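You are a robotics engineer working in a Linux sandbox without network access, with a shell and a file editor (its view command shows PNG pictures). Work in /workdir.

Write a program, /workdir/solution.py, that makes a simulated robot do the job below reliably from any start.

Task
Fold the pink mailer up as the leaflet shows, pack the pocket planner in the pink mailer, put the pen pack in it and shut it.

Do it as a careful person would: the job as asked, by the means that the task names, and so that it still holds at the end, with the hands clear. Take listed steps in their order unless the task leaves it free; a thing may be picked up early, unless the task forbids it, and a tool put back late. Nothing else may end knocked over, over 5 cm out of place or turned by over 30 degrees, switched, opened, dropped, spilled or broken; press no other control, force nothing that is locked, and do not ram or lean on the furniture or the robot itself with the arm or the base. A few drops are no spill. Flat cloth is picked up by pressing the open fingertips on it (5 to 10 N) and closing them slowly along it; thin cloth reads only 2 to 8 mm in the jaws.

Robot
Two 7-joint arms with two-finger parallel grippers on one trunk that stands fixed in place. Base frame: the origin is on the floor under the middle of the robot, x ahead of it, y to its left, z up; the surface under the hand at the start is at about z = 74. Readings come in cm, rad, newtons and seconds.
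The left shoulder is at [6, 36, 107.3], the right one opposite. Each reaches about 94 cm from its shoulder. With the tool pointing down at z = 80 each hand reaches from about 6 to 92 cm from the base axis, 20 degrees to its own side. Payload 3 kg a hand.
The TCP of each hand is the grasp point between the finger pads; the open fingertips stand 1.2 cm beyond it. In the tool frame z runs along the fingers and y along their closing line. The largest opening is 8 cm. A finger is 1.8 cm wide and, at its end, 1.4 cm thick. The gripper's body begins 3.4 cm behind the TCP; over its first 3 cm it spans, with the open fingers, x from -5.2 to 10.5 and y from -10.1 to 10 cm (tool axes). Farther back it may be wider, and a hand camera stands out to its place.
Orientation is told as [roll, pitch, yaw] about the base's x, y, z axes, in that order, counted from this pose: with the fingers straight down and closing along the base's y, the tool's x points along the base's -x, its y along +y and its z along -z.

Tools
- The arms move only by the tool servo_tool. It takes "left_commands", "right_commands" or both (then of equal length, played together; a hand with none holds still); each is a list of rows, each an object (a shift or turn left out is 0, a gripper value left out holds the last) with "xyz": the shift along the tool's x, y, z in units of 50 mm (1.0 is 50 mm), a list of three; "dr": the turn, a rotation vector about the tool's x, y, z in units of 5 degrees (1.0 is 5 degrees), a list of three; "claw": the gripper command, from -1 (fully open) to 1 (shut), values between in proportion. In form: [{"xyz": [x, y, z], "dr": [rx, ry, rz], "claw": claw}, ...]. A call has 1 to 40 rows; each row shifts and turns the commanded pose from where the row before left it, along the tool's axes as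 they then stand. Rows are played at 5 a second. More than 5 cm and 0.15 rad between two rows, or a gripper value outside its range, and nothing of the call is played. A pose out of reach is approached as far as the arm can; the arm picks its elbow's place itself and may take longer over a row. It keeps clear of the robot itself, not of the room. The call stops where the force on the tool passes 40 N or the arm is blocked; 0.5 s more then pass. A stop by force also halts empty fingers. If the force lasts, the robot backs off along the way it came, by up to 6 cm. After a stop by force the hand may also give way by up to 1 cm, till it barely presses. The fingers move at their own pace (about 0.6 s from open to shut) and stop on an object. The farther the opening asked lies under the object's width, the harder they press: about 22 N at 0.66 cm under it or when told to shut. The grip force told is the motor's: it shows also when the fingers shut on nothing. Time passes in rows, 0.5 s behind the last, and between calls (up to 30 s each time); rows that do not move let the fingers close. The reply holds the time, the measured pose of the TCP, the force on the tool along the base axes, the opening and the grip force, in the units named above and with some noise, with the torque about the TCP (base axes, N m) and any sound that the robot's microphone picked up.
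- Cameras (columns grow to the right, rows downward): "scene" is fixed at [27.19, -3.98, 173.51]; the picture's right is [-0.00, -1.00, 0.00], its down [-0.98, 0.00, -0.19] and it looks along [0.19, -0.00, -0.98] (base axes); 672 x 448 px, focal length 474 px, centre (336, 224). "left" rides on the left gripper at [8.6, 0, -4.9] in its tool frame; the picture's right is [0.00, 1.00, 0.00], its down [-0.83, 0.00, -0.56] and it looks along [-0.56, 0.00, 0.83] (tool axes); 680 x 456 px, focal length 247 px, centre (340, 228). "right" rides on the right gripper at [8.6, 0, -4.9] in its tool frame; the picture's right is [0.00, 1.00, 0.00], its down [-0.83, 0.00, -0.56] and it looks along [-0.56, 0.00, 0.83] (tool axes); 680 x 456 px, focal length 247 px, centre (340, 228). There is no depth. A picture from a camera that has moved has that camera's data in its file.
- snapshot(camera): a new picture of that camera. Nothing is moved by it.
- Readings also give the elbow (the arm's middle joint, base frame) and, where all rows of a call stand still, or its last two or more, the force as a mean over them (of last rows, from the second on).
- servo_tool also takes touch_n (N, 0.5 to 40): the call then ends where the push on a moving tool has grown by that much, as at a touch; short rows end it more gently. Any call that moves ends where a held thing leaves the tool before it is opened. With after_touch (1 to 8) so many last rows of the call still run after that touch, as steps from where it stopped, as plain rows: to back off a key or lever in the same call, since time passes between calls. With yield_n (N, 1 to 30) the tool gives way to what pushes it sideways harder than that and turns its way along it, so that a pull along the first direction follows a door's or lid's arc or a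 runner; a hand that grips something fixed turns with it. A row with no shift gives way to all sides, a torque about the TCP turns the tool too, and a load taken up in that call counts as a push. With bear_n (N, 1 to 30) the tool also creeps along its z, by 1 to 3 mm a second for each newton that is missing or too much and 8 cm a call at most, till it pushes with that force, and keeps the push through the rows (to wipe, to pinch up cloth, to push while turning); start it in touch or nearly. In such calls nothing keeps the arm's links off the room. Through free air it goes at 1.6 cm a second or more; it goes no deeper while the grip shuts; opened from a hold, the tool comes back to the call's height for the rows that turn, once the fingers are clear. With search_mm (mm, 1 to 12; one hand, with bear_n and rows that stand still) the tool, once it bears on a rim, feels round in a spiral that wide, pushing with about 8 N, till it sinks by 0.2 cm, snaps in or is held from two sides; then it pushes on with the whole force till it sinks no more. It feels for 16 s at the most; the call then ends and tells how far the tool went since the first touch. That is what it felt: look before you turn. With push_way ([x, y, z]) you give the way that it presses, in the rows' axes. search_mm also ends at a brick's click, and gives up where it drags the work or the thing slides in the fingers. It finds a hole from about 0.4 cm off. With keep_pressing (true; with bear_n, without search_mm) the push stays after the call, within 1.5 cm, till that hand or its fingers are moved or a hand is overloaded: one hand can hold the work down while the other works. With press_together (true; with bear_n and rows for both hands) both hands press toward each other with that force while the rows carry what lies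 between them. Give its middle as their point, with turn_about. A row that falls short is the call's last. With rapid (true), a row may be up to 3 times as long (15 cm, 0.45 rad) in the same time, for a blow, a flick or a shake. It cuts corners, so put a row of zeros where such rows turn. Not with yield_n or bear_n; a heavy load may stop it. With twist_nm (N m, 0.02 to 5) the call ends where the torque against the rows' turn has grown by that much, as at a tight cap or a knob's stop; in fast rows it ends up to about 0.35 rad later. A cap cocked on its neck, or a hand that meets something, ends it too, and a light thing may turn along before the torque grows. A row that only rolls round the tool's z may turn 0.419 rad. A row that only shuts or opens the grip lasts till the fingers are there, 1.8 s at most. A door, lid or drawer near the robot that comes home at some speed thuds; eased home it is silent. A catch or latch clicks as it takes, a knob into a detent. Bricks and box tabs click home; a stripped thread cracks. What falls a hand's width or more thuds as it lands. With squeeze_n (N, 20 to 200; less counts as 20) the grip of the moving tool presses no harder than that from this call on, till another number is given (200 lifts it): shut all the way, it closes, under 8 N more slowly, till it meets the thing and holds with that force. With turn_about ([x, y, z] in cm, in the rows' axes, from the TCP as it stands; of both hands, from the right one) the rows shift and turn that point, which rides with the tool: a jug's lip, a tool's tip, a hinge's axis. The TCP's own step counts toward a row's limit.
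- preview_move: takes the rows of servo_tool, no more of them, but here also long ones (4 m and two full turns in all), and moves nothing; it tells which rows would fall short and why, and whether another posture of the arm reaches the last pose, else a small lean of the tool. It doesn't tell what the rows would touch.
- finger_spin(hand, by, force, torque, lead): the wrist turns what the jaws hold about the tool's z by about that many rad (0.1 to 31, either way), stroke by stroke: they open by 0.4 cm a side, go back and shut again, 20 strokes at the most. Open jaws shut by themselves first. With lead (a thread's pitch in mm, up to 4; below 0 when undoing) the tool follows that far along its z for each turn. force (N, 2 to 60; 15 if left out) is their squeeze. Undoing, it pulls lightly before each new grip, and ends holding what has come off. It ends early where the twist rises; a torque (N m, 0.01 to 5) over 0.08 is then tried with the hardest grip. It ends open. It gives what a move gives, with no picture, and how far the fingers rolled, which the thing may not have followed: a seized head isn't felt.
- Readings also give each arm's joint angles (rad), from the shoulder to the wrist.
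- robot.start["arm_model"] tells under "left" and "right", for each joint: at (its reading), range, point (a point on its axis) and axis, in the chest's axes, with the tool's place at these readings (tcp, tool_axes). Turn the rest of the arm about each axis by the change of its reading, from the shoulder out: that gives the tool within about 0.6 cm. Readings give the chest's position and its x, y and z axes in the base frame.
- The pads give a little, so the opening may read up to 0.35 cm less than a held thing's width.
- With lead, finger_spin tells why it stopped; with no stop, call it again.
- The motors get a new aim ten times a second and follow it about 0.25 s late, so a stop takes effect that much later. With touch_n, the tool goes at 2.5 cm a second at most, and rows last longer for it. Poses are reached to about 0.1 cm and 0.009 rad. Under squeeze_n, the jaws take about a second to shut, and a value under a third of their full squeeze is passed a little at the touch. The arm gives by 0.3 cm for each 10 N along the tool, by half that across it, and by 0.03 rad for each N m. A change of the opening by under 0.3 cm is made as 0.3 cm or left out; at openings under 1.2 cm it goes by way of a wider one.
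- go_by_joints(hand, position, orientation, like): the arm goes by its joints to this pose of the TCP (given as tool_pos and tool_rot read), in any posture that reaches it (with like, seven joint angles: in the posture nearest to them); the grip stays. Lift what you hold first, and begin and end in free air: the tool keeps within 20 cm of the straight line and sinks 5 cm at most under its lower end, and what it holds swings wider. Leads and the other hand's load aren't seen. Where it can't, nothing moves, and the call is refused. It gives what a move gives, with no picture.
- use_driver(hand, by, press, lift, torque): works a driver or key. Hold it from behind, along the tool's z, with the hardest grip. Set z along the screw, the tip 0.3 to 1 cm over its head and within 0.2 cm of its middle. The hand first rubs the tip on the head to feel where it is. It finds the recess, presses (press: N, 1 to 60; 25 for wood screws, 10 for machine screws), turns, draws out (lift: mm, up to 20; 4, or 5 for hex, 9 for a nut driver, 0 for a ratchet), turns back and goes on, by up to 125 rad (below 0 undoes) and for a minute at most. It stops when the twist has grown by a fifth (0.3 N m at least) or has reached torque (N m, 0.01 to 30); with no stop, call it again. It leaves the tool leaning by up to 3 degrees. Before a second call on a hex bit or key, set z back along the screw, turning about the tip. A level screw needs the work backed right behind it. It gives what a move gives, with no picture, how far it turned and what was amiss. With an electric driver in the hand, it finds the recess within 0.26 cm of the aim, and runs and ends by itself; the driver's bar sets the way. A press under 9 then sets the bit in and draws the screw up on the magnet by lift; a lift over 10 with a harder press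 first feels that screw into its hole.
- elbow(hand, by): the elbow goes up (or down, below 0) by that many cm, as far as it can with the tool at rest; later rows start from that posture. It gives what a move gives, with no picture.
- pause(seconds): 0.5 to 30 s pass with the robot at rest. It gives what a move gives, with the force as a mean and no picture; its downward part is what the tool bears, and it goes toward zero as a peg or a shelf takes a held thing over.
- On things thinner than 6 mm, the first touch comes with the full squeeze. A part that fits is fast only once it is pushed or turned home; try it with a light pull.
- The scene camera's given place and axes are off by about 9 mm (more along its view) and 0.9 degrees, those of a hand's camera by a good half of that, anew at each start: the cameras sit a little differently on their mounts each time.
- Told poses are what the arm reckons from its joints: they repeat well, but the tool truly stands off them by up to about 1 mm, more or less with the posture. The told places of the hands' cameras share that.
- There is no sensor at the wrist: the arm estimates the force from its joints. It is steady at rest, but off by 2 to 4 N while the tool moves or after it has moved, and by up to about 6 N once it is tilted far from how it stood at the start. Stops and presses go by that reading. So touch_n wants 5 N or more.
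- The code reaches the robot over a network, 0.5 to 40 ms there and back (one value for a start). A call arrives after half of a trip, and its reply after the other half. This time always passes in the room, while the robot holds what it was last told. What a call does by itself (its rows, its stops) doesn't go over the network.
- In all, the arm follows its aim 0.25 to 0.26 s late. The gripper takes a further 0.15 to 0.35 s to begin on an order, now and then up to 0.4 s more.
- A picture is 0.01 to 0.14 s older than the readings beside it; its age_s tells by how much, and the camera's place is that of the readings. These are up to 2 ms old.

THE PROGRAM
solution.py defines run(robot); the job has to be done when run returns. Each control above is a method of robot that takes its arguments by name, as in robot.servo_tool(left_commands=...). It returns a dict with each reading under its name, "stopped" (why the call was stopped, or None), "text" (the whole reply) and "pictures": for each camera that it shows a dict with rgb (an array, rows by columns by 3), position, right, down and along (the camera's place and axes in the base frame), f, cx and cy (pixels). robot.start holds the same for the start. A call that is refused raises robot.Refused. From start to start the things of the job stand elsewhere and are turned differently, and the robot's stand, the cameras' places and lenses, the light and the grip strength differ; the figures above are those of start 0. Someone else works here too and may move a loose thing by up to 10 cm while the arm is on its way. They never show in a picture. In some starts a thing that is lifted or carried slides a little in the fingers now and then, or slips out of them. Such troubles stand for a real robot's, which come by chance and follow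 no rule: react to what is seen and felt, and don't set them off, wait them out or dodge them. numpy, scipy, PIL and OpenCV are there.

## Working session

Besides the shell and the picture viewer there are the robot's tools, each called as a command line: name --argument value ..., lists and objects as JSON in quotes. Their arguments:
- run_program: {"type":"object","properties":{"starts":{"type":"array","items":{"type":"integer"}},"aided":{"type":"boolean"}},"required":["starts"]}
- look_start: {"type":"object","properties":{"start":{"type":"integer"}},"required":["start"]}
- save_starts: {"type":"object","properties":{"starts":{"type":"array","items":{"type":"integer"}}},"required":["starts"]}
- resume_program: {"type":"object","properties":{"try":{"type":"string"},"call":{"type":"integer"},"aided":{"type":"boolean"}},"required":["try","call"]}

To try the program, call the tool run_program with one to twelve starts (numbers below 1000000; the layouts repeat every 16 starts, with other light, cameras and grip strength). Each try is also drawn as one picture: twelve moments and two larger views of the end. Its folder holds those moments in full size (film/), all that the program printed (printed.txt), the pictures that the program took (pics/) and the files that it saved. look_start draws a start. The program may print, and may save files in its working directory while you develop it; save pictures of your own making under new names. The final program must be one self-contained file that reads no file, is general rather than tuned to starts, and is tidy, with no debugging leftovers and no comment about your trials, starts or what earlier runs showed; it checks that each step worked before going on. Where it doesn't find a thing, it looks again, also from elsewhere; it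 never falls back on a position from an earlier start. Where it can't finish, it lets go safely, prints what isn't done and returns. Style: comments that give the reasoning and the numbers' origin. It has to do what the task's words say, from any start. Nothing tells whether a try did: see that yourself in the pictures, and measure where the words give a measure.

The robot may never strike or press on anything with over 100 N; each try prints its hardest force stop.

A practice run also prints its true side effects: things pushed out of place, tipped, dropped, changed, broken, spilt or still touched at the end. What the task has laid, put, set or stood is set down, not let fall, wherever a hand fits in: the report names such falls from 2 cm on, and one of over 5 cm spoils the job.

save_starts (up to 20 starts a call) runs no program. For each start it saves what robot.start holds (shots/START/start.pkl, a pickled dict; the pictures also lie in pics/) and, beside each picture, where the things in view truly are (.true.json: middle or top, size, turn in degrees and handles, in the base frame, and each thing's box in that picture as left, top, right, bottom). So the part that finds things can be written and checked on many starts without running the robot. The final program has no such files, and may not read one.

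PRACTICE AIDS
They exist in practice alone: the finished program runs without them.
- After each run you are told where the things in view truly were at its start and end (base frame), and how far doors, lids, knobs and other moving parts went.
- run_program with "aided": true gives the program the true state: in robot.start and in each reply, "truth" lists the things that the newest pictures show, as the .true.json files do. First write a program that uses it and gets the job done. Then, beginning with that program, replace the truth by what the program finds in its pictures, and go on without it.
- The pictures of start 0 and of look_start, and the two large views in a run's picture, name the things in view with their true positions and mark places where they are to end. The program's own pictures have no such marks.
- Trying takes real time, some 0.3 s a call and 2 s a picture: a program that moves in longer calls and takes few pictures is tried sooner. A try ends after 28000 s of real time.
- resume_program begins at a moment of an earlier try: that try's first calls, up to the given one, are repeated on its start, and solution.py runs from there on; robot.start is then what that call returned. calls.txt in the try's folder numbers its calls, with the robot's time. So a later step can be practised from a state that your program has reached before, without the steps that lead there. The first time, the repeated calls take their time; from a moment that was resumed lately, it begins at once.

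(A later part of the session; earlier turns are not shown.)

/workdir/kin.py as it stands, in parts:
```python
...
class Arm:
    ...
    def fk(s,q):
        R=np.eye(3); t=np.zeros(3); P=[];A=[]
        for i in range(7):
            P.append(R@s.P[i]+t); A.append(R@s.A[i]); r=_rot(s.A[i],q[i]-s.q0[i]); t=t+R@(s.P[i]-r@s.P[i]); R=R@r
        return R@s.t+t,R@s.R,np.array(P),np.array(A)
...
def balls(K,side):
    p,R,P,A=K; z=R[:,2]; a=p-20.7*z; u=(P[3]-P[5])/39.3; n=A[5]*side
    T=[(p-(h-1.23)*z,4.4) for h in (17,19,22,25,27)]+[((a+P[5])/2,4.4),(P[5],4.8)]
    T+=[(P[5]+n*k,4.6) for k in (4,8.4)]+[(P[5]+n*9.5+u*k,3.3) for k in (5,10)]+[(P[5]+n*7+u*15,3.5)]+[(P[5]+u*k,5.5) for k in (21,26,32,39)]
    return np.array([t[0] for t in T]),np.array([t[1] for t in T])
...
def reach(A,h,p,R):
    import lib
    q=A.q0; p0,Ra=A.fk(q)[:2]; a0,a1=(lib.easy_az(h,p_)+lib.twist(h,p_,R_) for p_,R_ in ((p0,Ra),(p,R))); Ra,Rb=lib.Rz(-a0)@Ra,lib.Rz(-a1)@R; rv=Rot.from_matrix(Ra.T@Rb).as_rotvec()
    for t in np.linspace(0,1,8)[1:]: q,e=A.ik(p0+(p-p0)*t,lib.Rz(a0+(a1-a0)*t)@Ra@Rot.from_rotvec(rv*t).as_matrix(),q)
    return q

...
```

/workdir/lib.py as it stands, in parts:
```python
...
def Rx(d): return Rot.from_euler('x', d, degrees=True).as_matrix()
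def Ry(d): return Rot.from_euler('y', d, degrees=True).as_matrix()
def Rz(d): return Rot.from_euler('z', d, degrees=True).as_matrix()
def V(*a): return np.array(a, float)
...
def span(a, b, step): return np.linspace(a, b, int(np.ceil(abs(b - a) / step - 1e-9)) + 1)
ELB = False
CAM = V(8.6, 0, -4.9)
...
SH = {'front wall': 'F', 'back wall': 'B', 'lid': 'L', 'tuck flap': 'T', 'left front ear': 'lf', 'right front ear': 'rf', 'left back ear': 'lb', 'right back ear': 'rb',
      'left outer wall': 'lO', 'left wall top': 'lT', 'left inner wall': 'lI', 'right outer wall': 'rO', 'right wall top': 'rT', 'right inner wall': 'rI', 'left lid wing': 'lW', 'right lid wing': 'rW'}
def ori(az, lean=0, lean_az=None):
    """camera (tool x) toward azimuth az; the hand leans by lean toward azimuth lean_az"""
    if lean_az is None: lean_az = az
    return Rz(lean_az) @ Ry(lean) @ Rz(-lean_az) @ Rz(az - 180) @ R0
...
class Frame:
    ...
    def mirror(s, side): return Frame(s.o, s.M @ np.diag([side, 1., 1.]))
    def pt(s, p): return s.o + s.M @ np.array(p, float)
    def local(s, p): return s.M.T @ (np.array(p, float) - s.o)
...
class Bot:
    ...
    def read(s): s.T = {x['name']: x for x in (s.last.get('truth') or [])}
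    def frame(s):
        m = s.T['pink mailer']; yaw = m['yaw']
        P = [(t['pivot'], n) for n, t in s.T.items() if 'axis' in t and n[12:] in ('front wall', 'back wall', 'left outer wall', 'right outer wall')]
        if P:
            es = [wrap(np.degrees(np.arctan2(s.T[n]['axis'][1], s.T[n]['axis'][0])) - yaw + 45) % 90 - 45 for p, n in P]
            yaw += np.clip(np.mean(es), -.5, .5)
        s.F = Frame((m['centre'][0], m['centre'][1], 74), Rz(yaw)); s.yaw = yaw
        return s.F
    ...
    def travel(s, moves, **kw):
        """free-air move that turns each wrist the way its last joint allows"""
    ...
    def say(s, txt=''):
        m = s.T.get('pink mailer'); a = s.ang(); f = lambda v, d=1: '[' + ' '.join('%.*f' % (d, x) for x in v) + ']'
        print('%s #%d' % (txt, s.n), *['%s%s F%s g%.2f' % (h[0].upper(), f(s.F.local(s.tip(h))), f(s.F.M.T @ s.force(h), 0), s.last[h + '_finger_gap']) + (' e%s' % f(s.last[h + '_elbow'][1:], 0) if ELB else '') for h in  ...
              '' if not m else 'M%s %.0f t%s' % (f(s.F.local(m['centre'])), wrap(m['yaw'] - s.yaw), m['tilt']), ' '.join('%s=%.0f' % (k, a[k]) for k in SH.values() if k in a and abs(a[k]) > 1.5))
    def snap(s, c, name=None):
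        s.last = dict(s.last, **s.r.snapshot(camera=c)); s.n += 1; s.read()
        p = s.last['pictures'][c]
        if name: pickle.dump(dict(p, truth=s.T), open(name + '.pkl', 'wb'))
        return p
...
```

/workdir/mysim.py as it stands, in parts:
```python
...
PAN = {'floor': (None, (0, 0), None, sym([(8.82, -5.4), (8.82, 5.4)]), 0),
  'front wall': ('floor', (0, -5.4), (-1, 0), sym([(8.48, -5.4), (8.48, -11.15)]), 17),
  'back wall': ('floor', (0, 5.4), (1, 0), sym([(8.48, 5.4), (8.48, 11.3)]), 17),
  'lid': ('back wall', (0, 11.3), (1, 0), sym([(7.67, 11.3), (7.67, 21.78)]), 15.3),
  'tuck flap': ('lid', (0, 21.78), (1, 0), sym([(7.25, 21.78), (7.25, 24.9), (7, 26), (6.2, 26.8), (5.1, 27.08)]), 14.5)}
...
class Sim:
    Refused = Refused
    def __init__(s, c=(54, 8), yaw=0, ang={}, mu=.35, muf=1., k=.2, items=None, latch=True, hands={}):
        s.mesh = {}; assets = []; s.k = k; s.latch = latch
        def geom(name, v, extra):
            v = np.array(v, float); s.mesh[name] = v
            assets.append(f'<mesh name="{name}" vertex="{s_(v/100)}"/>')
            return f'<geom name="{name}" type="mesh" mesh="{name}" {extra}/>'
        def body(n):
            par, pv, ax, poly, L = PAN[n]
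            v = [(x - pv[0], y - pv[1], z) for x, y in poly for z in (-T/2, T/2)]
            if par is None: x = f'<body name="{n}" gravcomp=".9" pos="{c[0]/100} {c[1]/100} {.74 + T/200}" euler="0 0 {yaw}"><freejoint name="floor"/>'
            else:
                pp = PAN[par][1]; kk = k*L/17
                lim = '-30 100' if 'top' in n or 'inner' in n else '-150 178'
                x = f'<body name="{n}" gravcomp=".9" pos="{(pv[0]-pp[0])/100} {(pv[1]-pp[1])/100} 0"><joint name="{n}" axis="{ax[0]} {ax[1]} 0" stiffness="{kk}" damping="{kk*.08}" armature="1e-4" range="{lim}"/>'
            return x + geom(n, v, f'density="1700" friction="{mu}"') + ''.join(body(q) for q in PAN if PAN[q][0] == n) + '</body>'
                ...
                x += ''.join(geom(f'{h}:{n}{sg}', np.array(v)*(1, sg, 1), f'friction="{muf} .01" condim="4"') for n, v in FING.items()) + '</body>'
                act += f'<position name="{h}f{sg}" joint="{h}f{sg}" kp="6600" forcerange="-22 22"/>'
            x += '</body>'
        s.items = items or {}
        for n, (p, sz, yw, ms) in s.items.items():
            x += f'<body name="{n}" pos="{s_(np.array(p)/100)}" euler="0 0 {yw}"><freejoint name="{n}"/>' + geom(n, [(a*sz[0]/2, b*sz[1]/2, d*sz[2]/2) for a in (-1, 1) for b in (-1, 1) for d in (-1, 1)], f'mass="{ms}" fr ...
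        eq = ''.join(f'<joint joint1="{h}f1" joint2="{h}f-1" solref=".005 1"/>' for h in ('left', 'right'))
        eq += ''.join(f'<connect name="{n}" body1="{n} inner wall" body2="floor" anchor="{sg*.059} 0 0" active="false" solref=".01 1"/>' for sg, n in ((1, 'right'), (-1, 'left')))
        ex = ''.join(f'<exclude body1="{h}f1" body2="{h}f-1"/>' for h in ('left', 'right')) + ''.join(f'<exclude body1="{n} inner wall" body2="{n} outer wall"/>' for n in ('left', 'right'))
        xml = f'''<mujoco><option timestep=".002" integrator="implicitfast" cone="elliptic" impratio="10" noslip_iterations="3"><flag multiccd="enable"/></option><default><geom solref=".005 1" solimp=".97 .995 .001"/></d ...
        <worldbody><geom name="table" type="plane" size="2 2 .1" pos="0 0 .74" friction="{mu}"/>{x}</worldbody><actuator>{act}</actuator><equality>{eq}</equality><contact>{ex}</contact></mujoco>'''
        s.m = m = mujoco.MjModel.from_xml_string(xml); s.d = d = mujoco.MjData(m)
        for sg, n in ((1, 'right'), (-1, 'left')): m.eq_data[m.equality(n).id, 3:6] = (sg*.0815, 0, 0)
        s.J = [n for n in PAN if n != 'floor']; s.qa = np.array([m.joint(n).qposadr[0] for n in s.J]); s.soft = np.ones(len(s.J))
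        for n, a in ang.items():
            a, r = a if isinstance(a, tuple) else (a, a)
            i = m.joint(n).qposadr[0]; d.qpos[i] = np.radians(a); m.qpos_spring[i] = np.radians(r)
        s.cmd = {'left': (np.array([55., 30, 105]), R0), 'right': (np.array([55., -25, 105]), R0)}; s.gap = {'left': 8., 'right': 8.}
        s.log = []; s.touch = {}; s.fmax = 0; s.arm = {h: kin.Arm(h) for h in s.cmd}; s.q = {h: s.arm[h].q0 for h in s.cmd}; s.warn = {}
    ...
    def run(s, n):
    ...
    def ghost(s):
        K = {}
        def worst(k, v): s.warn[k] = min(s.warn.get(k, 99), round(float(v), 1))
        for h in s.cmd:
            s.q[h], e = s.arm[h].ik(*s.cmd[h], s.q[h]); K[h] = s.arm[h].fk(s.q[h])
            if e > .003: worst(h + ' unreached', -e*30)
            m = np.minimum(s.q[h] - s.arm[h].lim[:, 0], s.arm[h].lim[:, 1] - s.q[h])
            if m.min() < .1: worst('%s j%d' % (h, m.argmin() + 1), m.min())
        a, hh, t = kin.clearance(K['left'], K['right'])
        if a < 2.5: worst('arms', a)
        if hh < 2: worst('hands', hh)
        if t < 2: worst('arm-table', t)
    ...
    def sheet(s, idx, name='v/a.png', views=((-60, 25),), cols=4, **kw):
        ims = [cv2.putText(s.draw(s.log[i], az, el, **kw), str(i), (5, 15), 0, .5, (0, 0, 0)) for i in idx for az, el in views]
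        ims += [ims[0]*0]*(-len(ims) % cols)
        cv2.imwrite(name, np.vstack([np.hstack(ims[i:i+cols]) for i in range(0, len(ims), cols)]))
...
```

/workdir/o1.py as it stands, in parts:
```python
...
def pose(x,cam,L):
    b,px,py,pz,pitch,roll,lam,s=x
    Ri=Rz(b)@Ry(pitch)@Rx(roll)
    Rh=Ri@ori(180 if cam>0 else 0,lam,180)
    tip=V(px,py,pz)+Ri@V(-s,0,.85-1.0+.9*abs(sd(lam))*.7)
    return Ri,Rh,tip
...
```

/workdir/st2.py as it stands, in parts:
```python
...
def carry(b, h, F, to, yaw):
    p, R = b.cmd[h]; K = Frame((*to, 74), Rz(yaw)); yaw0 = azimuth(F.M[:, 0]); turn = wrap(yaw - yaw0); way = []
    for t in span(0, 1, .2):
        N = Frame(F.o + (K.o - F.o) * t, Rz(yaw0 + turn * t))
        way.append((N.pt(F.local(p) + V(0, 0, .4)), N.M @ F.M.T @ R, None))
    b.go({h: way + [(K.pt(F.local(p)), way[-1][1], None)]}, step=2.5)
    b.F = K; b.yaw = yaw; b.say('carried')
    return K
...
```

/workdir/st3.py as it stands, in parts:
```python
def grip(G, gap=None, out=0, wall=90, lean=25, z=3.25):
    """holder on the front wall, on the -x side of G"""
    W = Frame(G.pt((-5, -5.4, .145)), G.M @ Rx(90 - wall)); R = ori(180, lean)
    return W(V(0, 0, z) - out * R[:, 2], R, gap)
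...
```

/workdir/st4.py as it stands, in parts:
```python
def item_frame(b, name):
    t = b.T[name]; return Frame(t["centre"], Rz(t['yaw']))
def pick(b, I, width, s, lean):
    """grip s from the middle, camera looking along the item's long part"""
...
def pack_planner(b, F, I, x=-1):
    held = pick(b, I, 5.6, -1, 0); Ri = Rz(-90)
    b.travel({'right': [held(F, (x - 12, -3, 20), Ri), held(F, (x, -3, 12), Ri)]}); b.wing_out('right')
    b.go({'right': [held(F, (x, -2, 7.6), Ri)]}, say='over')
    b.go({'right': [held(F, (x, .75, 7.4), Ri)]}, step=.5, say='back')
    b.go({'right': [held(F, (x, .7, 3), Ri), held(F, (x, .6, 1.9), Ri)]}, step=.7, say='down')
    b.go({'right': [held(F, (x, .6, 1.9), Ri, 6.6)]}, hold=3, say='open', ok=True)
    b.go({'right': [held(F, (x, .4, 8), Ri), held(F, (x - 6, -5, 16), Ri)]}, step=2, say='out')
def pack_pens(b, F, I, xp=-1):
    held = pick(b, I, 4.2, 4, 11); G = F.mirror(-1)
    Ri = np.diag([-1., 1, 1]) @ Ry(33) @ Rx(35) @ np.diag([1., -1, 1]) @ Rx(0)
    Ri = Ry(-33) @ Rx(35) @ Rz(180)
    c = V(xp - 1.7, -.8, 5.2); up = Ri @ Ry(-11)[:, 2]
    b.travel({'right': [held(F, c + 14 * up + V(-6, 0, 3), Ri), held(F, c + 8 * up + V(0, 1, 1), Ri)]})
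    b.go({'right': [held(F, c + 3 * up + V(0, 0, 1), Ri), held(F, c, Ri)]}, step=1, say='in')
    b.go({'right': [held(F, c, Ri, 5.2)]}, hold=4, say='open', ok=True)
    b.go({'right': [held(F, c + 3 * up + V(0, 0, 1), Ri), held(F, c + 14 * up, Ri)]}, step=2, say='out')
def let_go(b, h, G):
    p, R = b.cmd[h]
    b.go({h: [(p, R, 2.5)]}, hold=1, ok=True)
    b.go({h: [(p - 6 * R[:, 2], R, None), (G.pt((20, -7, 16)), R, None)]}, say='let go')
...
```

View /workdir/start0/pics/000_scene.png

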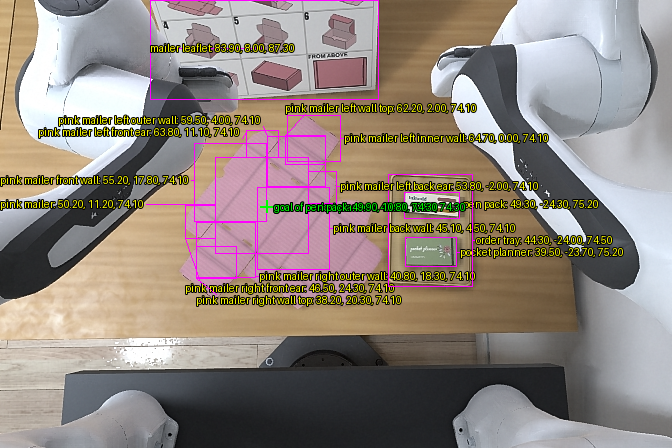

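```bash
cd /workdir; cat o1.py | head -40; cat > t9.py <<'E'
import mysim,sys
for f in ('lib','st1','st2','st3','st4',sys.argv[1]): exec(open(f+'.py').read())
F=Frame((55,15,74),Rz(97))
A={'front wall':90,'back wall':89}
for n in ('left','right'): A.update({n+' front ear':90,n+' back ear':90,n+' outer wall':90,n+' wall top':90,n+' inner wall':90})
IT={'pocket planner':((54.4,-24.8,74.86),(10,5.6,1.7),-108,.05),'pen pack':((63.6,-28.1,74.86),(11,4.2,1.7),-113,.03)}
if len(sys.argv)>2 and sys.argv[2]=='x': IT={'pocket planner':(F.pt((-1,0,1.16)),(10,5.6,1.7),7,.05),'pen pack':(F.pt((-2,0,2.88)),(11,4.2,1.7),97,.03)}
stiff=list(A); A.update(globals().get('A0',{}))
S=mysim.Sim(c=(55,15),yaw=97,ang=A,items=IT,latch=False,stiff=stiff,hands=globals().get('HANDS',lambda F:{'left':grip(F.mirror(-1),.27),'right':F((-16,0,14),ori(-90),3)})(F))
run(S)
pickle.dump(S.log,open('v/log.pkl','wb'))
if len(sys.argv)>3: S.sheet(eval(sys.argv[3]),views=eval(sys.argv[4]) if len(sys.argv)>4 else ((-40,25),))
E
python - <<'E'
s=open('/workdir/mysim.py').read()
s=s.replace("latch=True, hands={}):","latch=True, hands={}, stiff=()):")
s=s.replace("pp = PAN[par][1]; kk = k*L/17","pp = PAN[par][1]; kk = k*L/17*(20 if n in stiff else 1)")
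s=s.replace('''damping="{kk*.08}"''','''damping="{kk*.08}"''')
s=s.replace('''for n in ('left', 'right'))
        xml''','''for n in ('left', 'right'))
        ex += ''.join(f'<exclude body1="{a}" body2="{c_}"/>' for a in list(stiff) + ['floor'] for c_ in stiff if a != c_)
        xml''')
open('/workdir/mysim.py','w').write(s)
E
time python t9.py e30 n "range(6,26,1)"
```

```text
import numpy as np, sys
from scipy.spatial import ConvexHull
from scipy.optimize import differential_evolution
import mysim
from lib import Rx,Ry,Rz,R0,V,ori,sd,cd
def edgepts(v,step=.3):
    v=np.array(v,float); H=ConvexHull(v); E={}
    for t,eq in zip(H.simplices,H.equations):
        for a,c in ((0,1),(1,2),(0,2)): E.setdefault(tuple(sorted((t[a],t[c]))),[]).append(eq)
    P=[]
    for (a,c),eq in E.items():
        if abs(eq[0][:3]@eq[1][:3])>.999: continue
        n=int(np.linalg.norm(v[a]-v[c])/step)+2; P.append(np.linspace(v[a],v[c],n))
    return np.vstack(P)-(0,0,1.23)
HP=np.vstack([edgepts(v,.3 if n!='wrist' else 2) for n,v in mysim.HAND.items()]); FP=np.vstack([edgepts(v,.25) for v in mysim.FING.values()])
def hand(gap): return np.vstack([HP,FP+(0,gap/2,0),(FP+(0,gap/2,0))*(1,-1,1)])
BOX=np.array([[-8.97,8.97,-5.55,-5.25,0,5.9],[-8.97,8.97,5.25,5.55,0,6.05],[-8.97,-8,-5.5,5.5,0,6.2],[8,8.97,-5.5,5.5,0,6.2],[-7.67,7.67,5.25,15,6,22],[-10.6,10.6,5.25,15,7,16],[-12.7,12.7,5.25,15,9,15],[-99,99,-99,99,-9,.0]])
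def sdf(P,B=BOX):
    d=np.maximum(B[None,:,0::2]-P[:,None],P[:,None]-B[None,:,1::2])
    return (np.linalg.norm(np.maximum(d,0),axis=2)+np.minimum(d.max(2),0)).min(0)
def pose(x,cam,L):
    b,px,py,pz,pitch,roll,lam,s=x
    Ri=Rz(b)@Ry(pitch)@Rx(roll)
    Rh=Ri@ori(180 if cam>0 else 0,lam,180)
    tip=V(px,py,pz)+Ri@V(-s,0,.85-1.0+.9*abs(sd(lam))*.7)
    return Ri,Rh,tip
def sdf2(P,lid):
    a=sdf(P,BOX[[0,1,2,3,7]]); Q=(P-(0,5.4,6.05))@Rx(-lid)+(0,5.4,6.05)
    return np.r_[a,sdf(Q,BOX[4:7]).min()]
def solve(L,W,base,cam,m,lid=0,fix={}):
    Hc=hand(W+.8); IP=edgepts([(a*L/2,c*W/2,d*.85) for a in(-1,1) for c in(-1,1) for d in(-1,1)],.5)+(0,0,1.23)
    def parts(x):
        Ri,Rh,tip=pose(x,cam,L); I=IP@Ri.T+x[1:4]
        flat=IP@Rz(x[0]).T+x[1:4]
        return sdf2(Hc@Rh.T+tip,lid),sdf(I).min(),I[:,2].min()-base,min(5.25-abs(flat[:,1]).max(),8-abs(flat[:,0]).max())
    def f(x):
        a,c,d,e=parts(x)
        return x[3]-base-.85+30*(max(0,m-a.min())+max(0,min(m,.25)-c)+max(0,-d)+max(0,m-e))+.004*(abs(x[4])+abs(x[5])+abs(x[6]))+.03*abs(x[7])
    bd=[(-5,90),(-3,3),(-2,2),(1,8),(-25,25),(-30,30),(-45 if cam>0 else -25,25 if cam>0 else 45),(-L/2+1.5,L/2-1.5)]
    for k,v in fix.items(): bd[k]=v
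let go #2 L[19.5 -7.0 14.9] F[0 -0 0] g2.50 R[-16.0 0.0 14.0] F[-0 0 0] g3.00 M[-0.0 -0.0 0.1] -0 t0 F=90 B=89 lf=90 rf=90 lb=90 rb=90 lO=90 lT=90 lI=90 rO=90 rT=90 rI=90
gripped #8 L[19.5 -7.0 14.9] F[0 -0 0] g2.50 R[-40.5 5.7 0.7] F[0 0 -0] g5.56 M[-0.0 -0.0 0.1] 0 t0 F=90 B=89 lf=90 rf=90 lb=90 rb=90 lO=90 lT=90 lI=90 rO=90 rT=90 rI=90
lifted #9 L[19.5 -7.0 14.9] F[-0 -0 0] g2.50 R[-40.5 5.7 20.7] F[-0 0 -0] g5.56 M[-0.0 -0.0 0.1] 0 t0 F=90 B=89 lf=90 rf=90 lb=90 rb=90 lO=90 lT=90 lI=90 rO=90 rT=90 rI=90
over #12 L[19.5 -7.0 14.9] F[-0 0 0] g2.50 R[-1.0 -3.0 7.5] F[0 0 -1] g5.56 M[-0.0 -0.0 0.1] 0 t0 F=90 B=89 lf=90 rf=90 lb=90 rb=90 lO=90 lT=90 lI=90 rO=90 rT=90 rI=90
back #13 L[19.5 -7.0 14.9] F[0 -0 0] g2.50 R[-1.0 -0.3 7.3] F[0 -0 -0] g5.56 M[-0.1 0.3 0.1] -1 t0 F=90 B=89 lf=90 rf=90 lb=90 rb=90 lO=90 lT=90 lI=90 rO=90 rT=90 rI=90
down #14 L[19.5 -7.0 14.9] F[0 -0 0] g2.50 R[-1.0 -0.4 1.8] F[0 -0 -0] g5.56 M[-0.1 0.4 0.1] -1 t0 F=90 B=89 lf=90 rf=90 lb=90 rb=90 lO=90 lT=90 lI=90 rO=90 rT=90 rI=90
open #15 L[19.5 -7.0 14.9] F[-0 -0 0] g2.50 R[-1.0 -0.4 1.8] F[0 0 0] g6.60 M[-0.1 0.4 0.1] -1 t0 F=90 B=89 lf=90 rf=90 lb=90 rb=90 lO=90 lT=90 lI=90 rO=90 rT=90 rI=90
out #16 L[19.5 -7.0 14.9] F[-0 -0 0] g2.50 R[-7.0 -6.0 15.9] F[-0 -0 0] g6.60 M[-0.1 0.4 0.1] -1 t0 F=90 B=89 lf=90 rf=90 lb=90 rb=90 lO=90 lT=90 lI=90 rO=90 rT=90 rI=90
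gripped #21 L[19.6 -7.2 14.9] F[-0 0 0] g2.50 R[-40.4 -6.2 1.8] F[2 4 28] g3.10 M[0.0 -0.0 0.1] -0 t0 F=90 B=89 lf=90 rf=90 lb=90 rb=90 lO=90 lT=90 lI=90 rO=90 rT=90 rI=90
lifted #22 L[19.6 -7.2 14.9] F[-0 0 0] g2.50 R[-40.5 -6.3 20.7] F[0 0 0] g-0.14 M[0.0 -0.0 0.1] -0 t0 F=90 B=89 lf=90 rf=90 lb=90 rb=90 lO=90 lT=90 lI=90 rO=90 rT=90 rI=90
  NOTE 23  WARN {right unreached -0.8, right j4 0.0}
  NOTE 24  WARN {right j4 0.1}
in #24 L[19.6 -7.2 14.9] F[-0 0 0] g2.50 R[0.8 -0.7 7.3] F[0 0 -0] g-0.14 M[0.0 -0.0 0.1] -0 t0 F=90 B=89 lf=90 rf=90 lb=90 rb=90 lO=90 lT=90 lI=90 rO=90 rT=90 rI=90
open #25 L[19.6 -7.2 14.9] F[0 -0 0] g2.50 R[0.8 -0.7 7.3] F[0 -0 -0] g5.20 M[0.0 -0.0 0.1] -0 t0 F=90 B=89 lf=90 rf=90 lb=90 rb=90 lO=90 lT=90 lI=90 rO=90 rT=90 rI=90
  NOTE 26  WARN {right unreached -1.8, right j4 0.0}
out #26 L[19.6 -7.2 14.9] F[-0 0 0] g2.50 R[-3.1 -8.6 18.2] F[-0 -0 0] g5.20 M[0.0 -0.0 0.1] -0 t0 F=90 B=89 lf=90 rf=90 lb=90 rb=90 lO=90 lT=90 lI=90 rO=90 rT=90 rI=90
 #27 L[19.6 -7.2 14.9] F[-0 0 0] g2.50 R[-3.1 -8.6 18.2] F[-0 -0 0] g5.20 M[0.0 -0.0 0.1] -0 t0 F=90 B=89 lf=90 rf=90 lb=90 rb=90 lO=90 lT=90 lI=90 rO=90 rT=90 rI=90
pocket planner [-0.93  0.18  1.15] -89.88090435590655 0
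pen pack [-44.69  -4.47   0.85] -219.46563715367097 0
real	0m10.065s
user	0m9.716s
sys	0m0.224s
```

```bash
cd /workdir; cat > e31.py <<'E'
def main(b):
    F = b.F = Frame((55, 15, 74), Rz(97)); b.yaw = 97
    J = item_frame(b, 'pen pack'); b.F = J
    b.travel({'right': [(V(58, -26, 100), ori(-90, 25), 8)]}, say='a'); print(J.local(b.T['pen pack']['centre']), b.T['pen pack']['yaw'])
    held = pick(b, J, 4.2, 4, 11); print(J.local(b.T['pen pack']['centre']), b.T['pen pack']['yaw'], J.M.T@b.pose('right')[1])
E
python t9.py e31 | cut -c1-150; grep -n "_elbow2\|def _gbj" -A8 kin.py | head -50
```

```text
a #2 L[-43.3 -22.7 2.5] F[-0 0 -0] g0.29 R[-0.2 -6.2 24.0] F[0 0 0] g8.00 M[-36.3 -24.8 -0.7] -0 t0 F=90 B=89 lf=90 rf=90 lb=90 rb=90 lO=90 lT=90 lI=9
[ 0.04  0.14 -0.  ] -113.8881910709126
gripped #5 L[-43.3 -22.7 2.5] F[-0 0 -0] g0.29 R[-4.0 -0.0 -0.1] F[0 -0 0] g4.13 M[-36.3 -24.8 -0.7] -0 t0 F=90 B=89 lf=90 rf=90 lb=90 rb=90 lO=90 lT=
lifted #6 L[-43.3 -22.7 2.5] F[-0 0 -0] g0.29 R[-4.0 -0.0 19.9] F[-0 -0 -0] g4.13 M[-36.3 -24.8 -0.7] -0 t0 F=90 B=89 lf=90 rf=90 lb=90 rb=90 lO=90 lT
[ 0.16  0.02 19.99] -112.8345920368244 [[ 0.98  0.    0.19]
 [ 0.   -1.   -0.  ]
 [ 0.19  0.   -0.98]]
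102:def _gbj(s,hand,position,orientation,like):
103-    s.q[hand],e=s.arm[hand].ik(*s.cmd[hand],np.array(like)); return s.reply()
104-Ghost.go_by_joints=_gbj
105-
106:def _elbow2(s,hand,by):
107-    A=s.arm[hand]; z=A.fk(s.q[hand])[2][3][2]+by; sg=1 if hand=='left' else -1
108-    fam=family(A,*s.cmd[hand],s.q[hand],30,.03); E=np.array([A.fk(r)[2][3] for r in fam]); t=E[np.argmax(E[:,2]),1]
109-    s.q[hand]=fam[np.argmin(abs(E[:,2]-z)+100*(sg*(E[:,1]-t)<0))]; return s.reply()
110:Ghost.elbow=_elbow2
```

```bash
cd /workdir; python - <<'E'
s=open('st4.py').read()
s=s.replace("""; G = F.mirror(-1)
    Ri = np.diag([-1., 1, 1]) @ Ry(33) @ Rx(35) @ np.diag([1., -1, 1]) @ Rx(0)
""","\n")
open('st4.py','w').write(s)
s=open('lib.py').read()
s=s.replace("""for k in SH.values() if k in a and abs(a[k]) > 1.5))""","""for k in SH.values() if k in a and abs(a[k]) > 1.5 and not (QUIET and k not in ('L', 'T', 'lW', 'rW') and abs(a[k] - 90) < 4)))""").replace("ELB = False","ELB = False; QUIET = True")
open('lib.py','w').write(s)
E
cat > e30.py <<'E'
def main(b):
    F = b.F = Frame((55, 15, 74), Rz(97)); b.yaw = 97
    b.travel({'right': [(V(58, -26, 100), ori(-90, 25), 8)]}); b.snap('right')
    I, J = item_frame(b, 'pocket planner'), item_frame(b, 'pen pack')
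    F = carry(b, 'left', F, (55, 5), 90)
    let_go(b, 'left', F); b.snap('left'); F = b.frame(); print(F.o, b.yaw)
    pack_planner(b, F, I); b.snap('right'); F = b.frame()
    print(F.local(b.T['pocket planner']['centre']), b.T['pocket planner']['yaw'] - b.yaw)
    pack_pens(b, F, J, F.local(b.T['pocket planner']['centre'])[0]); b.snap('right'); b.say()
    for n in ('pocket planner', 'pen pack'): print(n, F.local(b.T[n]['centre']), b.T[n]['yaw'] - b.yaw, b.T[n]['tilt'])
E
python t9.py e30 | cut -c1-170; cat lib.py st1.py st2.py st3.py st4.py e30.py > solution.py
```

```text
carried #4 L[5.0 -5.4 3.4] F[-0 -0 0] g0.29 R[-30.5 -3.0 24.9] F[-0 -0 0] g8.00 M[-0.0 -0.0 0.2] 0 t0 
let go #6 L[19.5 -7.0 14.9] F[0 -0 0] g2.50 R[-30.5 -3.0 24.9] F[-0 -0 0] g8.00 M[-0.0 -0.0 0.1] -0 t0 
[55.    4.99 74.  ] 89.99686453481141
gripped #10 L[19.5 -7.0 14.9] F[-0 0 0] g2.50 R[-30.8 0.8 0.8] F[0 -0 0] g5.60 M[-0.0 -0.0 0.1] 0 t0 
lifted #11 L[19.5 -7.0 14.9] F[0 -0 0] g2.50 R[-30.8 0.8 20.7] F[-0 0 -0] g5.60 M[-0.0 -0.0 0.1] 0 t0 
over #14 L[19.5 -7.0 14.9] F[0 -0 0] g2.50 R[-1.0 -3.0 7.5] F[-0 0 -1] g5.60 M[-0.0 -0.0 0.1] 0 t0 
back #15 L[19.5 -7.0 14.9] F[-0 0 0] g2.50 R[-1.0 -0.3 7.3] F[0 -0 -0] g5.60 M[-0.1 0.3 0.1] -1 t0 
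down #16 L[19.5 -7.0 14.9] F[-0 0 0] g2.50 R[-1.0 -0.4 1.8] F[-0 -0 -0] g5.60 M[-0.1 0.3 0.1] -1 t0 
open #17 L[19.5 -7.0 14.9] F[-0 0 0] g2.50 R[-1.0 -0.4 1.8] F[0 -0 0] g6.60 M[-0.1 0.3 0.1] -1 t0 
out #18 L[19.5 -7.0 14.9] F[-0 0 0] g2.50 R[-7.0 -6.0 15.9] F[-0 -0 0] g6.60 M[-0.1 0.3 0.1] -1 t0 
[-0.89  0.19  1.14] -89.98874110036668
gripped #23 L[19.7 -7.0 14.9] F[-0 0 0] g2.50 R[-29.2 -11.1 1.8] F[0 1 25] g1.66 M[0.0 -0.0 0.1] -0 t0 
lifted #24 L[19.7 -7.0 14.9] F[0 -0 0] g2.50 R[-29.2 -11.2 20.7] F[-0 -0 0] g-0.14 M[0.0 -0.0 0.1] -0 t0 
in #26 L[19.7 -7.0 14.9] F[0 -0 0] g2.50 R[0.8 -0.7 7.3] F[0 0 -0] g-0.14 M[0.0 -0.0 0.1] -0 t0 
open #27 L[19.7 -7.0 14.9] F[0 -0 0] g2.50 R[0.8 -0.7 7.3] F[0 -0 -0] g5.20 M[0.0 -0.0 0.1] -0 t0 
out #28 L[19.7 -7.0 14.9] F[0 -0 0] g2.50 R[-3.1 -8.6 18.2] F[-0 -0 0] g5.20 M[0.0 -0.0 0.1] -0 t0 
 #29 L[19.7 -7.0 14.9] F[0 -0 0] g2.50 R[-3.1 -8.6 18.2] F[-0 -0 0] g5.20 M[0.0 -0.0 0.1] -0 t0 
pocket planner [-0.89  0.19  1.14] -89.99322839744042 0
pen pack [-33.58  -9.62   0.85] -212.21924408904152 0
```

resume_program --try "067_start1" --call 152 --aided true

```text
start 1: the program ran to its end; ended at 420 s after 16 calls; force stops 0; side effects: order planner is still touched; order box flap is still touched; picture: runs/068_start1/film.png
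truly, at the start (base frame, cm): pink mailer middle [54.0, 7.7, 74.1], turned 6.0 degrees; pocket planner middle [54.4, -24.8, 75.2], turned -108.0 degrees; pink mailer inside top [54.0, 8.1, 74.3], turned 6.0 degrees; pen pack middle [63.6, -28.1, 75.2], turned -113.0 degrees; pink mailer back wall middle [53.1, 16.1, 74.1], turned to -0.0 degrees (shut 90.0, open 0.0); pink mailer lid middle [52.2, 24.2, 74.1], turned to -0.0 degrees (shut 90.0, open 0.0); pink mailer left back ear middle [42.3, 14.7, 74.1], turned to 0.0 degrees (shut 90.0, open 0.0); pink mailer right back ear middle [63.9, 17.1, 74.1], turned to 0.0 degrees (shut 90.0, open 0.0); pink mailer left lid wing middle [42.4, 23.2, 74.1], turned to 0.0 degrees (shut 90.0, open 0.0); pink mailer right lid wing middle [62.0, 25.3, 74.1], turned to 0.0 degrees (shut 90.0, open 0.0); pink mailer left outer wall middle [42.3, 6.4, 74.1], turned to -0.0 degrees (shut 90.0, open 0.0); pink mailer tuck flap middle [51.3, 32.0, 74.1], turned to -0.0 degrees (shut 90.0, open 0.0); pink mailer right outer wall middle [65.8, 9.1, 74.1], turned to -0.0 degrees (shut 90.0, open 0.0); pink mailer left wall top middle [39.0, 6.1, 74.1], turned to 0.0 degrees (shut 90.0, open 0.0); pink mailer front wall middle [54.9, -0.5, 74.1], turned to 0.0 degrees (shut 90.0, open 0.0); pink mailer right wall top middle [69.0, 9.4, 74.1], turned to 0.0 degrees (shut 90.0, open 0.0)
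truly, at the end (base frame, cm): pink mailer middle [54.5, 5.0, 74.2], turned 90.0 degrees; pocket planner middle [54.7, 4.2, 78.5], turned 0.0 degrees; pen pack middle [63.6, -28.1, 75.2], turned -113.0 degrees; pink mailer front wall middle [59.9, 5.0, 77.1], turned to 89.5 degrees (shut 90.0, open 0.0); pink mailer back wall middle [49.0, 5.0, 77.1], turned to 89.5 degrees (shut 90.0, open 0.0); pink mailer left inner wall middle [54.5, -3.1, 77.2], turned to 91.8 degrees (shut 90.0, open 0.0); pink mailer left wall top middle [54.5, -3.5, 80.1], turned to 87.5 degrees (shut 90.0, open 0.0); pink mailer left front ear middle [57.5, -3.5, 77.0], turned to 89.5 degrees (shut 90.0, open 0.0); pink mailer left outer wall middle [54.5, -3.8, 77.1], turned to 89.5 degrees (shut 90.0, open 0.0); pink mailer lid middle [49.1, 5.0, 85.3], turned to 1.1 degrees (shut 90.0, open 0.0); pink mailer left back ear middle [51.4, -3.5, 77.0], turned to 89.5 degrees (shut 90.0, open 0.0); pink mailer right inner wall middle [54.4, 13.2, 77.2], turned to 88.8 degrees (shut 90.0, open 0.0); pink mailer right wall top middle [54.4, 13.6, 80.1], turned to 90.5 degrees (shut 90.0, open 0.0); pink mailer right outer wall middle [54.4, 13.9, 77.1], turned to 89.5 degrees (shut 90.0, open 0.0); pink mailer left lid wing middle [48.9, -4.8, 85.3], turned to -3.9 degrees (shut 90.0, open 0.0); pink mailer right lid wing middle [49.0, 14.9, 85.4], turned to -1.1 degrees (shut 90.0, open 0.0)
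truly, parts that move: pink mailer back wall turns from 90 (shut) to 0 (open) degrees: -0 at the start, -0 to 89.5 on the way, 89.5 at the end; pink mailer lid turns from 90 (shut) to 0 (open) degrees: -0 at the start, -0.5 to 1.1 on the way, 1.1 at the end; pink mailer left back ear turns from 90 (shut) to 0 (open) degrees: 0 at the start, 0 to 93.7 on the way, 89.5 at the end; pink mailer right back ear turns from 90 (shut) to 0 (open) degrees: 0 at the start, 0 to 90.1 on the way, 89.5 at the end; pink mailer left lid wing turns from 90 (shut) to 0 (open) degrees: 0 at the start, -3.9 to 0 on the way, -3.9 at the end; pink mailer right lid wing turns from 90 (shut) to 0 (open) degrees: 0 at the start, -1.3 to 0 on the way, -1.1 at the end; pink mailer left outer wall turns from 90 (shut) to 0 (open) degrees: -0 at the start, -0 to 90.5 on the way, 89.5 at the end; pink mailer tuck flap turns from 90 (shut) to 0 (open) degrees: -0 at the start, -0 to 1 on the way, 1 at the end
carried #4 L[4.9 -5.5 3.4] F[-1 -0 -1] g0.27 R[-30.5 -3.0 24.9] F[0 -0 -1] g7.98 M[-0.1 -0.0 0.2] 0 t0 
let go #6 L[19.5 -6.9 14.9] F[-1 -0 -1] g2.48 R[-30.5 -3.0 24.9] F[0 -0 -1] g7.98 M[-0.1 -0.0 0.1] 0 t0 lW=-4
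[55.   4.9 74. ] 90.0
gripped #10 L[19.6 -6.9 14.9] F[-2 -1 0] g2.48 R[-30.7 0.9 1.1] F[0 1 0] g5.54 M[0.0 0.0 0.1] 0 t0 lW=-4
lifted #11 L[19.6 -7.0 14.9] F[-1 -0 0] g2.48 R[-30.6 0.9 21.1] F[0 1 -2] g5.54 M[0.0 0.0 0.1] 0 t0 lW=-4
over #14 L[19.6 -6.9 14.9] F[-0 0 -1] g2.48 R[-0.9 -2.9 7.5] F[-0 1 -0] g5.54 M[0.0 0.0 0.1] 0 t0 lW=-4
back #15 L[19.6 -6.9 14.9] F[-0 -0 -2] g2.48 R[-1.0 -0.3 7.4] F[-0 0 -1] g5.54 M[-0.0 0.5 0.1] 0 t0 lW=-4
  NOTE 16 the right forearm leant on something, up to 43 N hardest press of base, trunk or arm so far: 41 N STOP stopped in row 8 (right hand): the arm was blocked (forearm on something outside); the commanded pos
down #16 L[19.6 -6.9 14.9] F[-0 -0 -1] g2.48 R[-0.8 -0.9 4.3] F[-2 2 -1] g5.54 M[0.1 0.5 0.2] 0 t0 lW=-4
FAIL #16 L[19.6 -6.9 14.9] F[-0 -0 -1] g2.48 R[-0.8 -0.9 4.3] F[-2 2 -1] g5.54 M[0.1 0.5 0.2] 0 t0 lW=-4
[[-1.114, 0.887, 1.246, 2.157, -0.613, 0.719, -1.108], [-0.094, 0.951, 0.859, 1.792, -0.953, 0.86, -1.906]]
```

```bash
cd /workdir; sed -n 1,62p kin.py; ls runs/068_start1/film | tail -5
```

```text
import numpy as np, pickle
from scipy.spatial.transform import Rotation as Rot
_M = pickle.load(open('/workdir/shots/1/start.pkl','rb'))['arm_model']
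def _rot(a,t):
    K=np.array([[0,-a[2],a[1]],[a[2],0,-a[0]],[-a[1],a[0],0]]); return np.eye(3)+np.sin(t)*K+(1-np.cos(t))*K@K
class Arm:
    def __init__(s,h):
        m=_M[h]; s.q0=np.array(m['at']); s.lim=np.array(m["range"]); s.lim[3,0]=.55; s.P=np.array(m['point'])+(0,0,107.3); s.A=np.array(m['axis']); s.A/=np.linalg.norm(s.A,axis=1)[:,None]
        s.t=np.array(m['tcp'])+(0,0,107.3); s.R=np.array(m['tool_axes']).T; u,_,v=np.linalg.svd(s.R); s.R=u@v
    def fk(s,q):
        R=np.eye(3); t=np.zeros(3); P=[];A=[]
        for i in range(7):
            P.append(R@s.P[i]+t); A.append(R@s.A[i]); r=_rot(s.A[i],q[i]-s.q0[i]); t=t+R@(s.P[i]-r@s.P[i]); R=R@r
        return R@s.t+t,R@s.R,np.array(P),np.array(A)
    def ik(s,p,R,q=None,n=60):
        q=(s.q0 if q is None else q).copy()
        for _ in range(n):
            t,Rc,P,A=s.fk(q); e=np.r_[(p-t)/30,Rot.from_matrix(R@Rc.T).as_rotvec()]
            if np.abs(e).max()<2e-4: break
            J=np.vstack([np.cross(A,t-P).T/30,A.T]); free=np.ones(7)
            for k in range(3):
                Jf=J*free; dq=Jf.T@np.linalg.solve(Jf@Jf.T+1e-4*np.eye(6),e); bad=((q>=s.lim[:,1]-1e-6)&(dq>0))|((q<=s.lim[:,0]+1e-6)&(dq<0))
                if not bad.any(): break
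                free[bad]=0
            q=np.clip(q+dq*min(1,.25/max(1e-9,np.abs(dq).max())),*s.lim.T)
        return q,np.abs(e).max()
from scipy.spatial.distance import cdist
def balls(K,side):
    p,R,P,A=K; z=R[:,2]; a=p-20.7*z; u=(P[3]-P[5])/39.3; n=A[5]*side
    T=[(p-(h-1.23)*z,4.4) for h in (17,19,22,25,27)]+[((a+P[5])/2,4.4),(P[5],4.8)]
    T+=[(P[5]+n*k,4.6) for k in (4,8.4)]+[(P[5]+n*9.5+u*k,3.3) for k in (5,10)]+[(P[5]+n*7+u*15,3.5)]+[(P[5]+u*k,5.5) for k in (21,26,32,39)]
    return np.array([t[0] for t in T]),np.array([t[1] for t in T])
def _grid(x,y,h): return [(a,b,1.23-c) for a in x for b in y for c in h]
HP=np.array(_grid((-2,2),np.linspace(-10,10,11),(5,8,11))+_grid((-5.2,),(-1.8,1.8),(5.7,7.5,9.4))+_grid((8,10.8),(-1.4,1.4),(5.9,8.7))+_grid((4,6),(0,),(9,11))+_grid((-1,1),(-3,0,3),(0,2.5))+_grid((-3.2,3.2),(-3.2,3.2),(13,)))
def clearance(KL,KR):
    (cl,rl),(cr,rr)=balls(KL,-1),balls(KR,1); hl,hr=HP@KL[1].T+KL[0],HP@KR[1].T+KR[0]
    return min((cdist(cl,cr)-rl[:,None]-rr).min(),(cdist(hl,cr)-rr).min(),(cdist(hr,cl)-rl).min()),cdist(hl,hr).min(),min((cl[:,2]-rl).min(),(cr[:,2]-rr).min())-74
R0 = np.diag([-1., 1., -1.])
class Ghost:
    """kinematics only"""
    def __init__(s,c=(52,22),yaw=180,ang={}):
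        s.arm={h:Arm(h) for h in ('left','right')}; s.q={h:a.q0 for h,a in s.arm.items()}; s.cmd={h:a.fk(a.q0)[:2] for h,a in s.arm.items()}
        s.truth=[{'name':'pink mailer','centre':[*c,74.1],'yaw':yaw,'tilt':0}]+[{'name':'pink mailer '+k,'now':v} for k,v in ang.items()]; s.w={}; s.start=s.reply()
    def reply(s):
        r={'stopped':None,'text':'','truth':s.truth,'pictures':{'left':0,'right':0}}
        for h,(p,R) in s.cmd.items(): r.update({h+'_tool_pos':list(p),h+'_tool_rot':list(Rot.from_matrix(R@R0).as_euler('xyz')),h+'_wrist_force':[0,0,0],h+'_finger_gap':.3,h+'_grip_force':20,h+'_joint angles':list(s.q[h]),h+'_elbow':list(s.arm[h].fk(s.q[h])[2][3]),'time_s':0})
        return r
    def worst(s,k,v): s.w[k]=min(s.w.get(k,99),round(float(v),1))
    def servo_tool(s,left_commands=None,right_commands=None,**kw):
        C={h:c for h,c in (('left',left_commands),('right',right_commands)) if c}; n=len(next(iter(C.values())))
        for i in range(n):
            for h in C:
                p,R=s.cmd[h]; row=C[h][i]; s.cmd[h]=(p+R@np.array(row.get('xyz',[0,0,0]))*5,R@Rot.from_rotvec(np.radians(row.get('dr',[0,0,0]))*5).as_matrix())
            if i%2 and i<n-1: continue
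            K={}
            for h in s.cmd:
                s.q[h],e=s.arm[h].ik(*s.cmd[h],s.q[h],20); K[h]=s.arm[h].fk(s.q[h])
                if e>.003: s.worst(h[0]+'!',-e*30)
                m=np.minimum(s.q[h]-s.arm[h].lim[:,0],s.arm[h].lim[:,1]-s.q[h])
                if m.min()<.25: s.worst(h[0]+str(m.argmin()+1),m.min())
            s.worst('e',K['right'][2][3][1])
            a,hh,t=clearance(K['left'],K['right']); s.worst('a',a); s.worst('h',hh)
07_364s.png
08_384s.png
09_405s.png
10_405s.png
11_420s.png
```

```bash
cd /workdir; python - <<'E'
s=open('mysim.py').read()
s=s.replace("""        if a < 2.5: worst('arms', a)""","""        P = []
        for n in ('lid', 'tuck flap', 'left lid wing', 'right lid wing'):
            v = s.mesh[n][::2]; v = np.vstack([np.linspace(a_, c_, 8) for a_, c_ in zip(v, np.roll(v, 1, 0))]); bd = s.d.body(n)
            P.append(v @ bd.xmat.reshape(3, 3).T + bd.xpos*100)
        for h in s.cmd:
            c_, r_ = kin.balls(K[h], 1 if h == 'right' else -1); dm = (kin.cdist(c_, np.vstack(P)) - r_[:, None]).min()
            if dm < 3: worst(h + ' arm-lid', dm)
        if a < 2.5: worst('arms', a)""")
open('mysim.py','w').write(s)
E
cat > g7.py <<'E'
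import kin
from lib import *
A=kin.Arm('right'); K=A.fk(V(-0.094, 0.951, 0.859, 1.792, -0.953, 0.86, -1.906)); F=Frame((54.5,5,74),Rz(90))
print(F.local(K[0]),F.local(K[2][5]),F.M.T@K[3][5],F.local(K[2][3]))
P=np.array([F.pt((x,5.4,21.8)) for x in np.linspace(-6,6,25)])
for side in(1,-1):
    c,r=kin.balls(K,side); print(side,(kin.cdist(c,P)-r[:,None]).min(1))
E
python g7.py;  python t9.py e30 | grep NOTE
```

```text
[-0.87 -1.32  5.54] [-9.25  1.86 26.17] [ 0.33  0.94 -0.01] [-37.49  19.19  47.27]
1 [ 2.15  2.28  3.49  5.49  7.07  2.27  1.7   0.14  1.54  7.66 12.27 16.07 19.27 24.16 30.06 36.99]
-1 [ 2.15  2.28  3.49  5.49  7.07  2.27  1.7   5.09  9.1  12.74 15.33 17.38 19.27 24.16 30.06 36.99]
  NOTE 2  WARN {left arm-lid 1.6}
  NOTE 4  WARN {left arm-lid 1.4}
  NOTE 5  WARN {left arm-lid 1.5}
  NOTE 15  WARN {right arm-lid 2.4}
  NOTE 16  WARN {right arm-lid -1.7}
  NOTE 17  WARN {right arm-lid -1.7}
  NOTE 18  WARN {right arm-lid -0.4}
```

```bash
cd /workdir; cat > g7.py <<'E'
import kin,sys
from lib import *
exec(open('st3.py').read())
A={h:kin.Arm(h) for h in H}
def ik(h,w,ey):
    a=A[h]; q=kin.reach(a,h,w[0],w[1]); lo,hi=a.lim.T+V(.15,-.15)[:,None]
    def f(x):
        t,M,P,_=a.fk(x); return np.r_[t-w[0],30*Rot.from_matrix(M@w[1].T).as_rotvec(),.05*(P[3][1]-ey)]
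    r=least_squares(f,np.clip(q,lo,hi),bounds=(lo,hi)); return r.x,np.abs(r.fun[:6]).max()
LID=[(x,5.4,21.8) for x in np.linspace(-6.5,6.5,14)]+[(x,5.4,z) for x in(-7.25,7.25) for z in(17,19,20.5)]+[(x,5.4,14.2) for x in(-12.7,12.7)]
def chk(h,w,F,ey):
    q,e=ik(h,w,ey); c,r=kin.balls(A[h].fk(q),1 if h=='right' else -1); P=np.array([F.pt(p) for p in LID])
    m=np.minimum(q-A[h].lim[:,0],A[h].lim[:,1]-q)
    return '%4.1f(j%d %.2f%s)'%((kin.cdist(c[5:],P)-r[5:,None]).min(),m.argmin()+1,m.min(),'!' if e>.1 else '')
if __name__=='__main__':
  for site in((50,5),(55,5),(60,5)):
    for yaw in(30,45,60,75,90):
        F=Frame((*site,74),Rz(yaw)); Ri=Ry(-33)@Rx(35)@Rz(180); Rj=Ry(33)@Rx(35)
        print(site,yaw,*[chk('right',F((-1,-.3,1.8),ori(-90,l)),F,-38) for l in(0,10)],'pens',chk('right',F((.8,-.7,7.3),Ri@ori(0,11,180)),F,-38),chk('right',F((.8,-.7,7.3),Rj@ori(0,11,180)),F,-38),'holdL',chk('left',grip(F.mirror(-1)),F,58),'holdR',chk('right',grip(F),F,-38))
E
python g7.py
```

```text
(50, 5) 30  5.1(j2 0.52)  7.4(j2 0.63) pens  8.6(j6 0.67) 12.2(j2 0.63) holdL  0.9(j2 0.15) holdR  1.4(j6 0.15)
(50, 5) 45  3.7(j2 0.52)  4.7(j2 0.61) pens  7.7(j2 0.85) 12.1(j2 0.35) holdL  0.0(j2 0.15) holdR  1.0(j6 0.15)
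(50, 5) 60  1.8(j2 0.53)  2.1(j2 0.57) pens  7.6(j2 0.79) 11.5(j2 0.15) holdL  1.1(j2 0.15) holdR 11.4(j6 0.72)
(50, 5) 75  0.4(j2 0.52) -0.0(j2 0.51) pens  7.7(j2 0.67) 10.3(j2 0.15) holdL  3.2(j2 0.15) holdR  5.6(j6 0.71)
(50, 5) 90 -1.1(j2 0.51) -1.0(j2 0.44) pens  7.7(j2 0.48)  8.1(j2 0.15) holdL  4.5(j2 0.15) holdR  3.5(j6 0.84)
(55, 5) 30  4.9(j2 0.41)  6.5(j2 0.54) pens  8.6(j6 0.78) 12.5(j2 0.43) holdL  0.8(j2 0.15) holdR 12.8(j7 0.68)
(55, 5) 45  3.0(j2 0.41)  3.9(j2 0.50) pens  7.8(j2 0.77) 12.1(j2 0.15) holdL  0.2(j2 0.15) holdR 12.6(j6 0.83)
(55, 5) 60  1.2(j2 0.41)  1.5(j2 0.44) pens  7.6(j2 0.68) 10.9(j2 0.15) holdL  0.5(j2 0.15) holdR  9.1(j6 0.74)
(55, 5) 75  0.0(j2 0.41) -0.4(j2 0.36) pens  7.6(j2 0.52)  8.7(j2 0.15) holdL  2.5(j2 0.15) holdR  4.7(j6 0.78)
(55, 5) 90 -1.6(j2 0.39) -1.0(j2 0.23) pens  7.6(j2 0.15)  6.2(j7 0.15!) holdL  4.4(j2 0.15) holdR  2.8(j2 0.77)
(60, 5) 30  4.3(j2 0.17)  5.8(j2 0.39) pens  8.8(j2 0.72) 12.9(j2 0.15) holdL  1.0(j2 0.15) holdR 12.9(j2 0.85)
(60, 5) 45  2.3(j2 0.18)  3.3(j2 0.31) pens  7.9(j2 0.66) 11.4(j2 0.15) holdL  0.7(j2 0.15) holdR 12.0(j2 0.83)
(60, 5) 60  0.7(j2 0.17)  1.0(j2 0.18) pens  7.7(j2 0.52)  9.4(j4 0.15!) holdL  0.1(j2 0.15) holdR  7.2(j6 0.80)
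(60, 5) 75 -0.7(j2 0.15) -0.8(j2 0.15) pens  7.7(j2 0.15)  7.8(j7 0.15!) holdL  1.8(j2 0.15) holdR  4.4(j2 0.75)
(60, 5) 90 -1.9(j2 0.15) -0.8(j2 0.15) pens  7.8(j2 0.15)  7.0(j4 0.15!) holdL  4.4(j2 0.15) holdR  2.5(j2 0.66)
```

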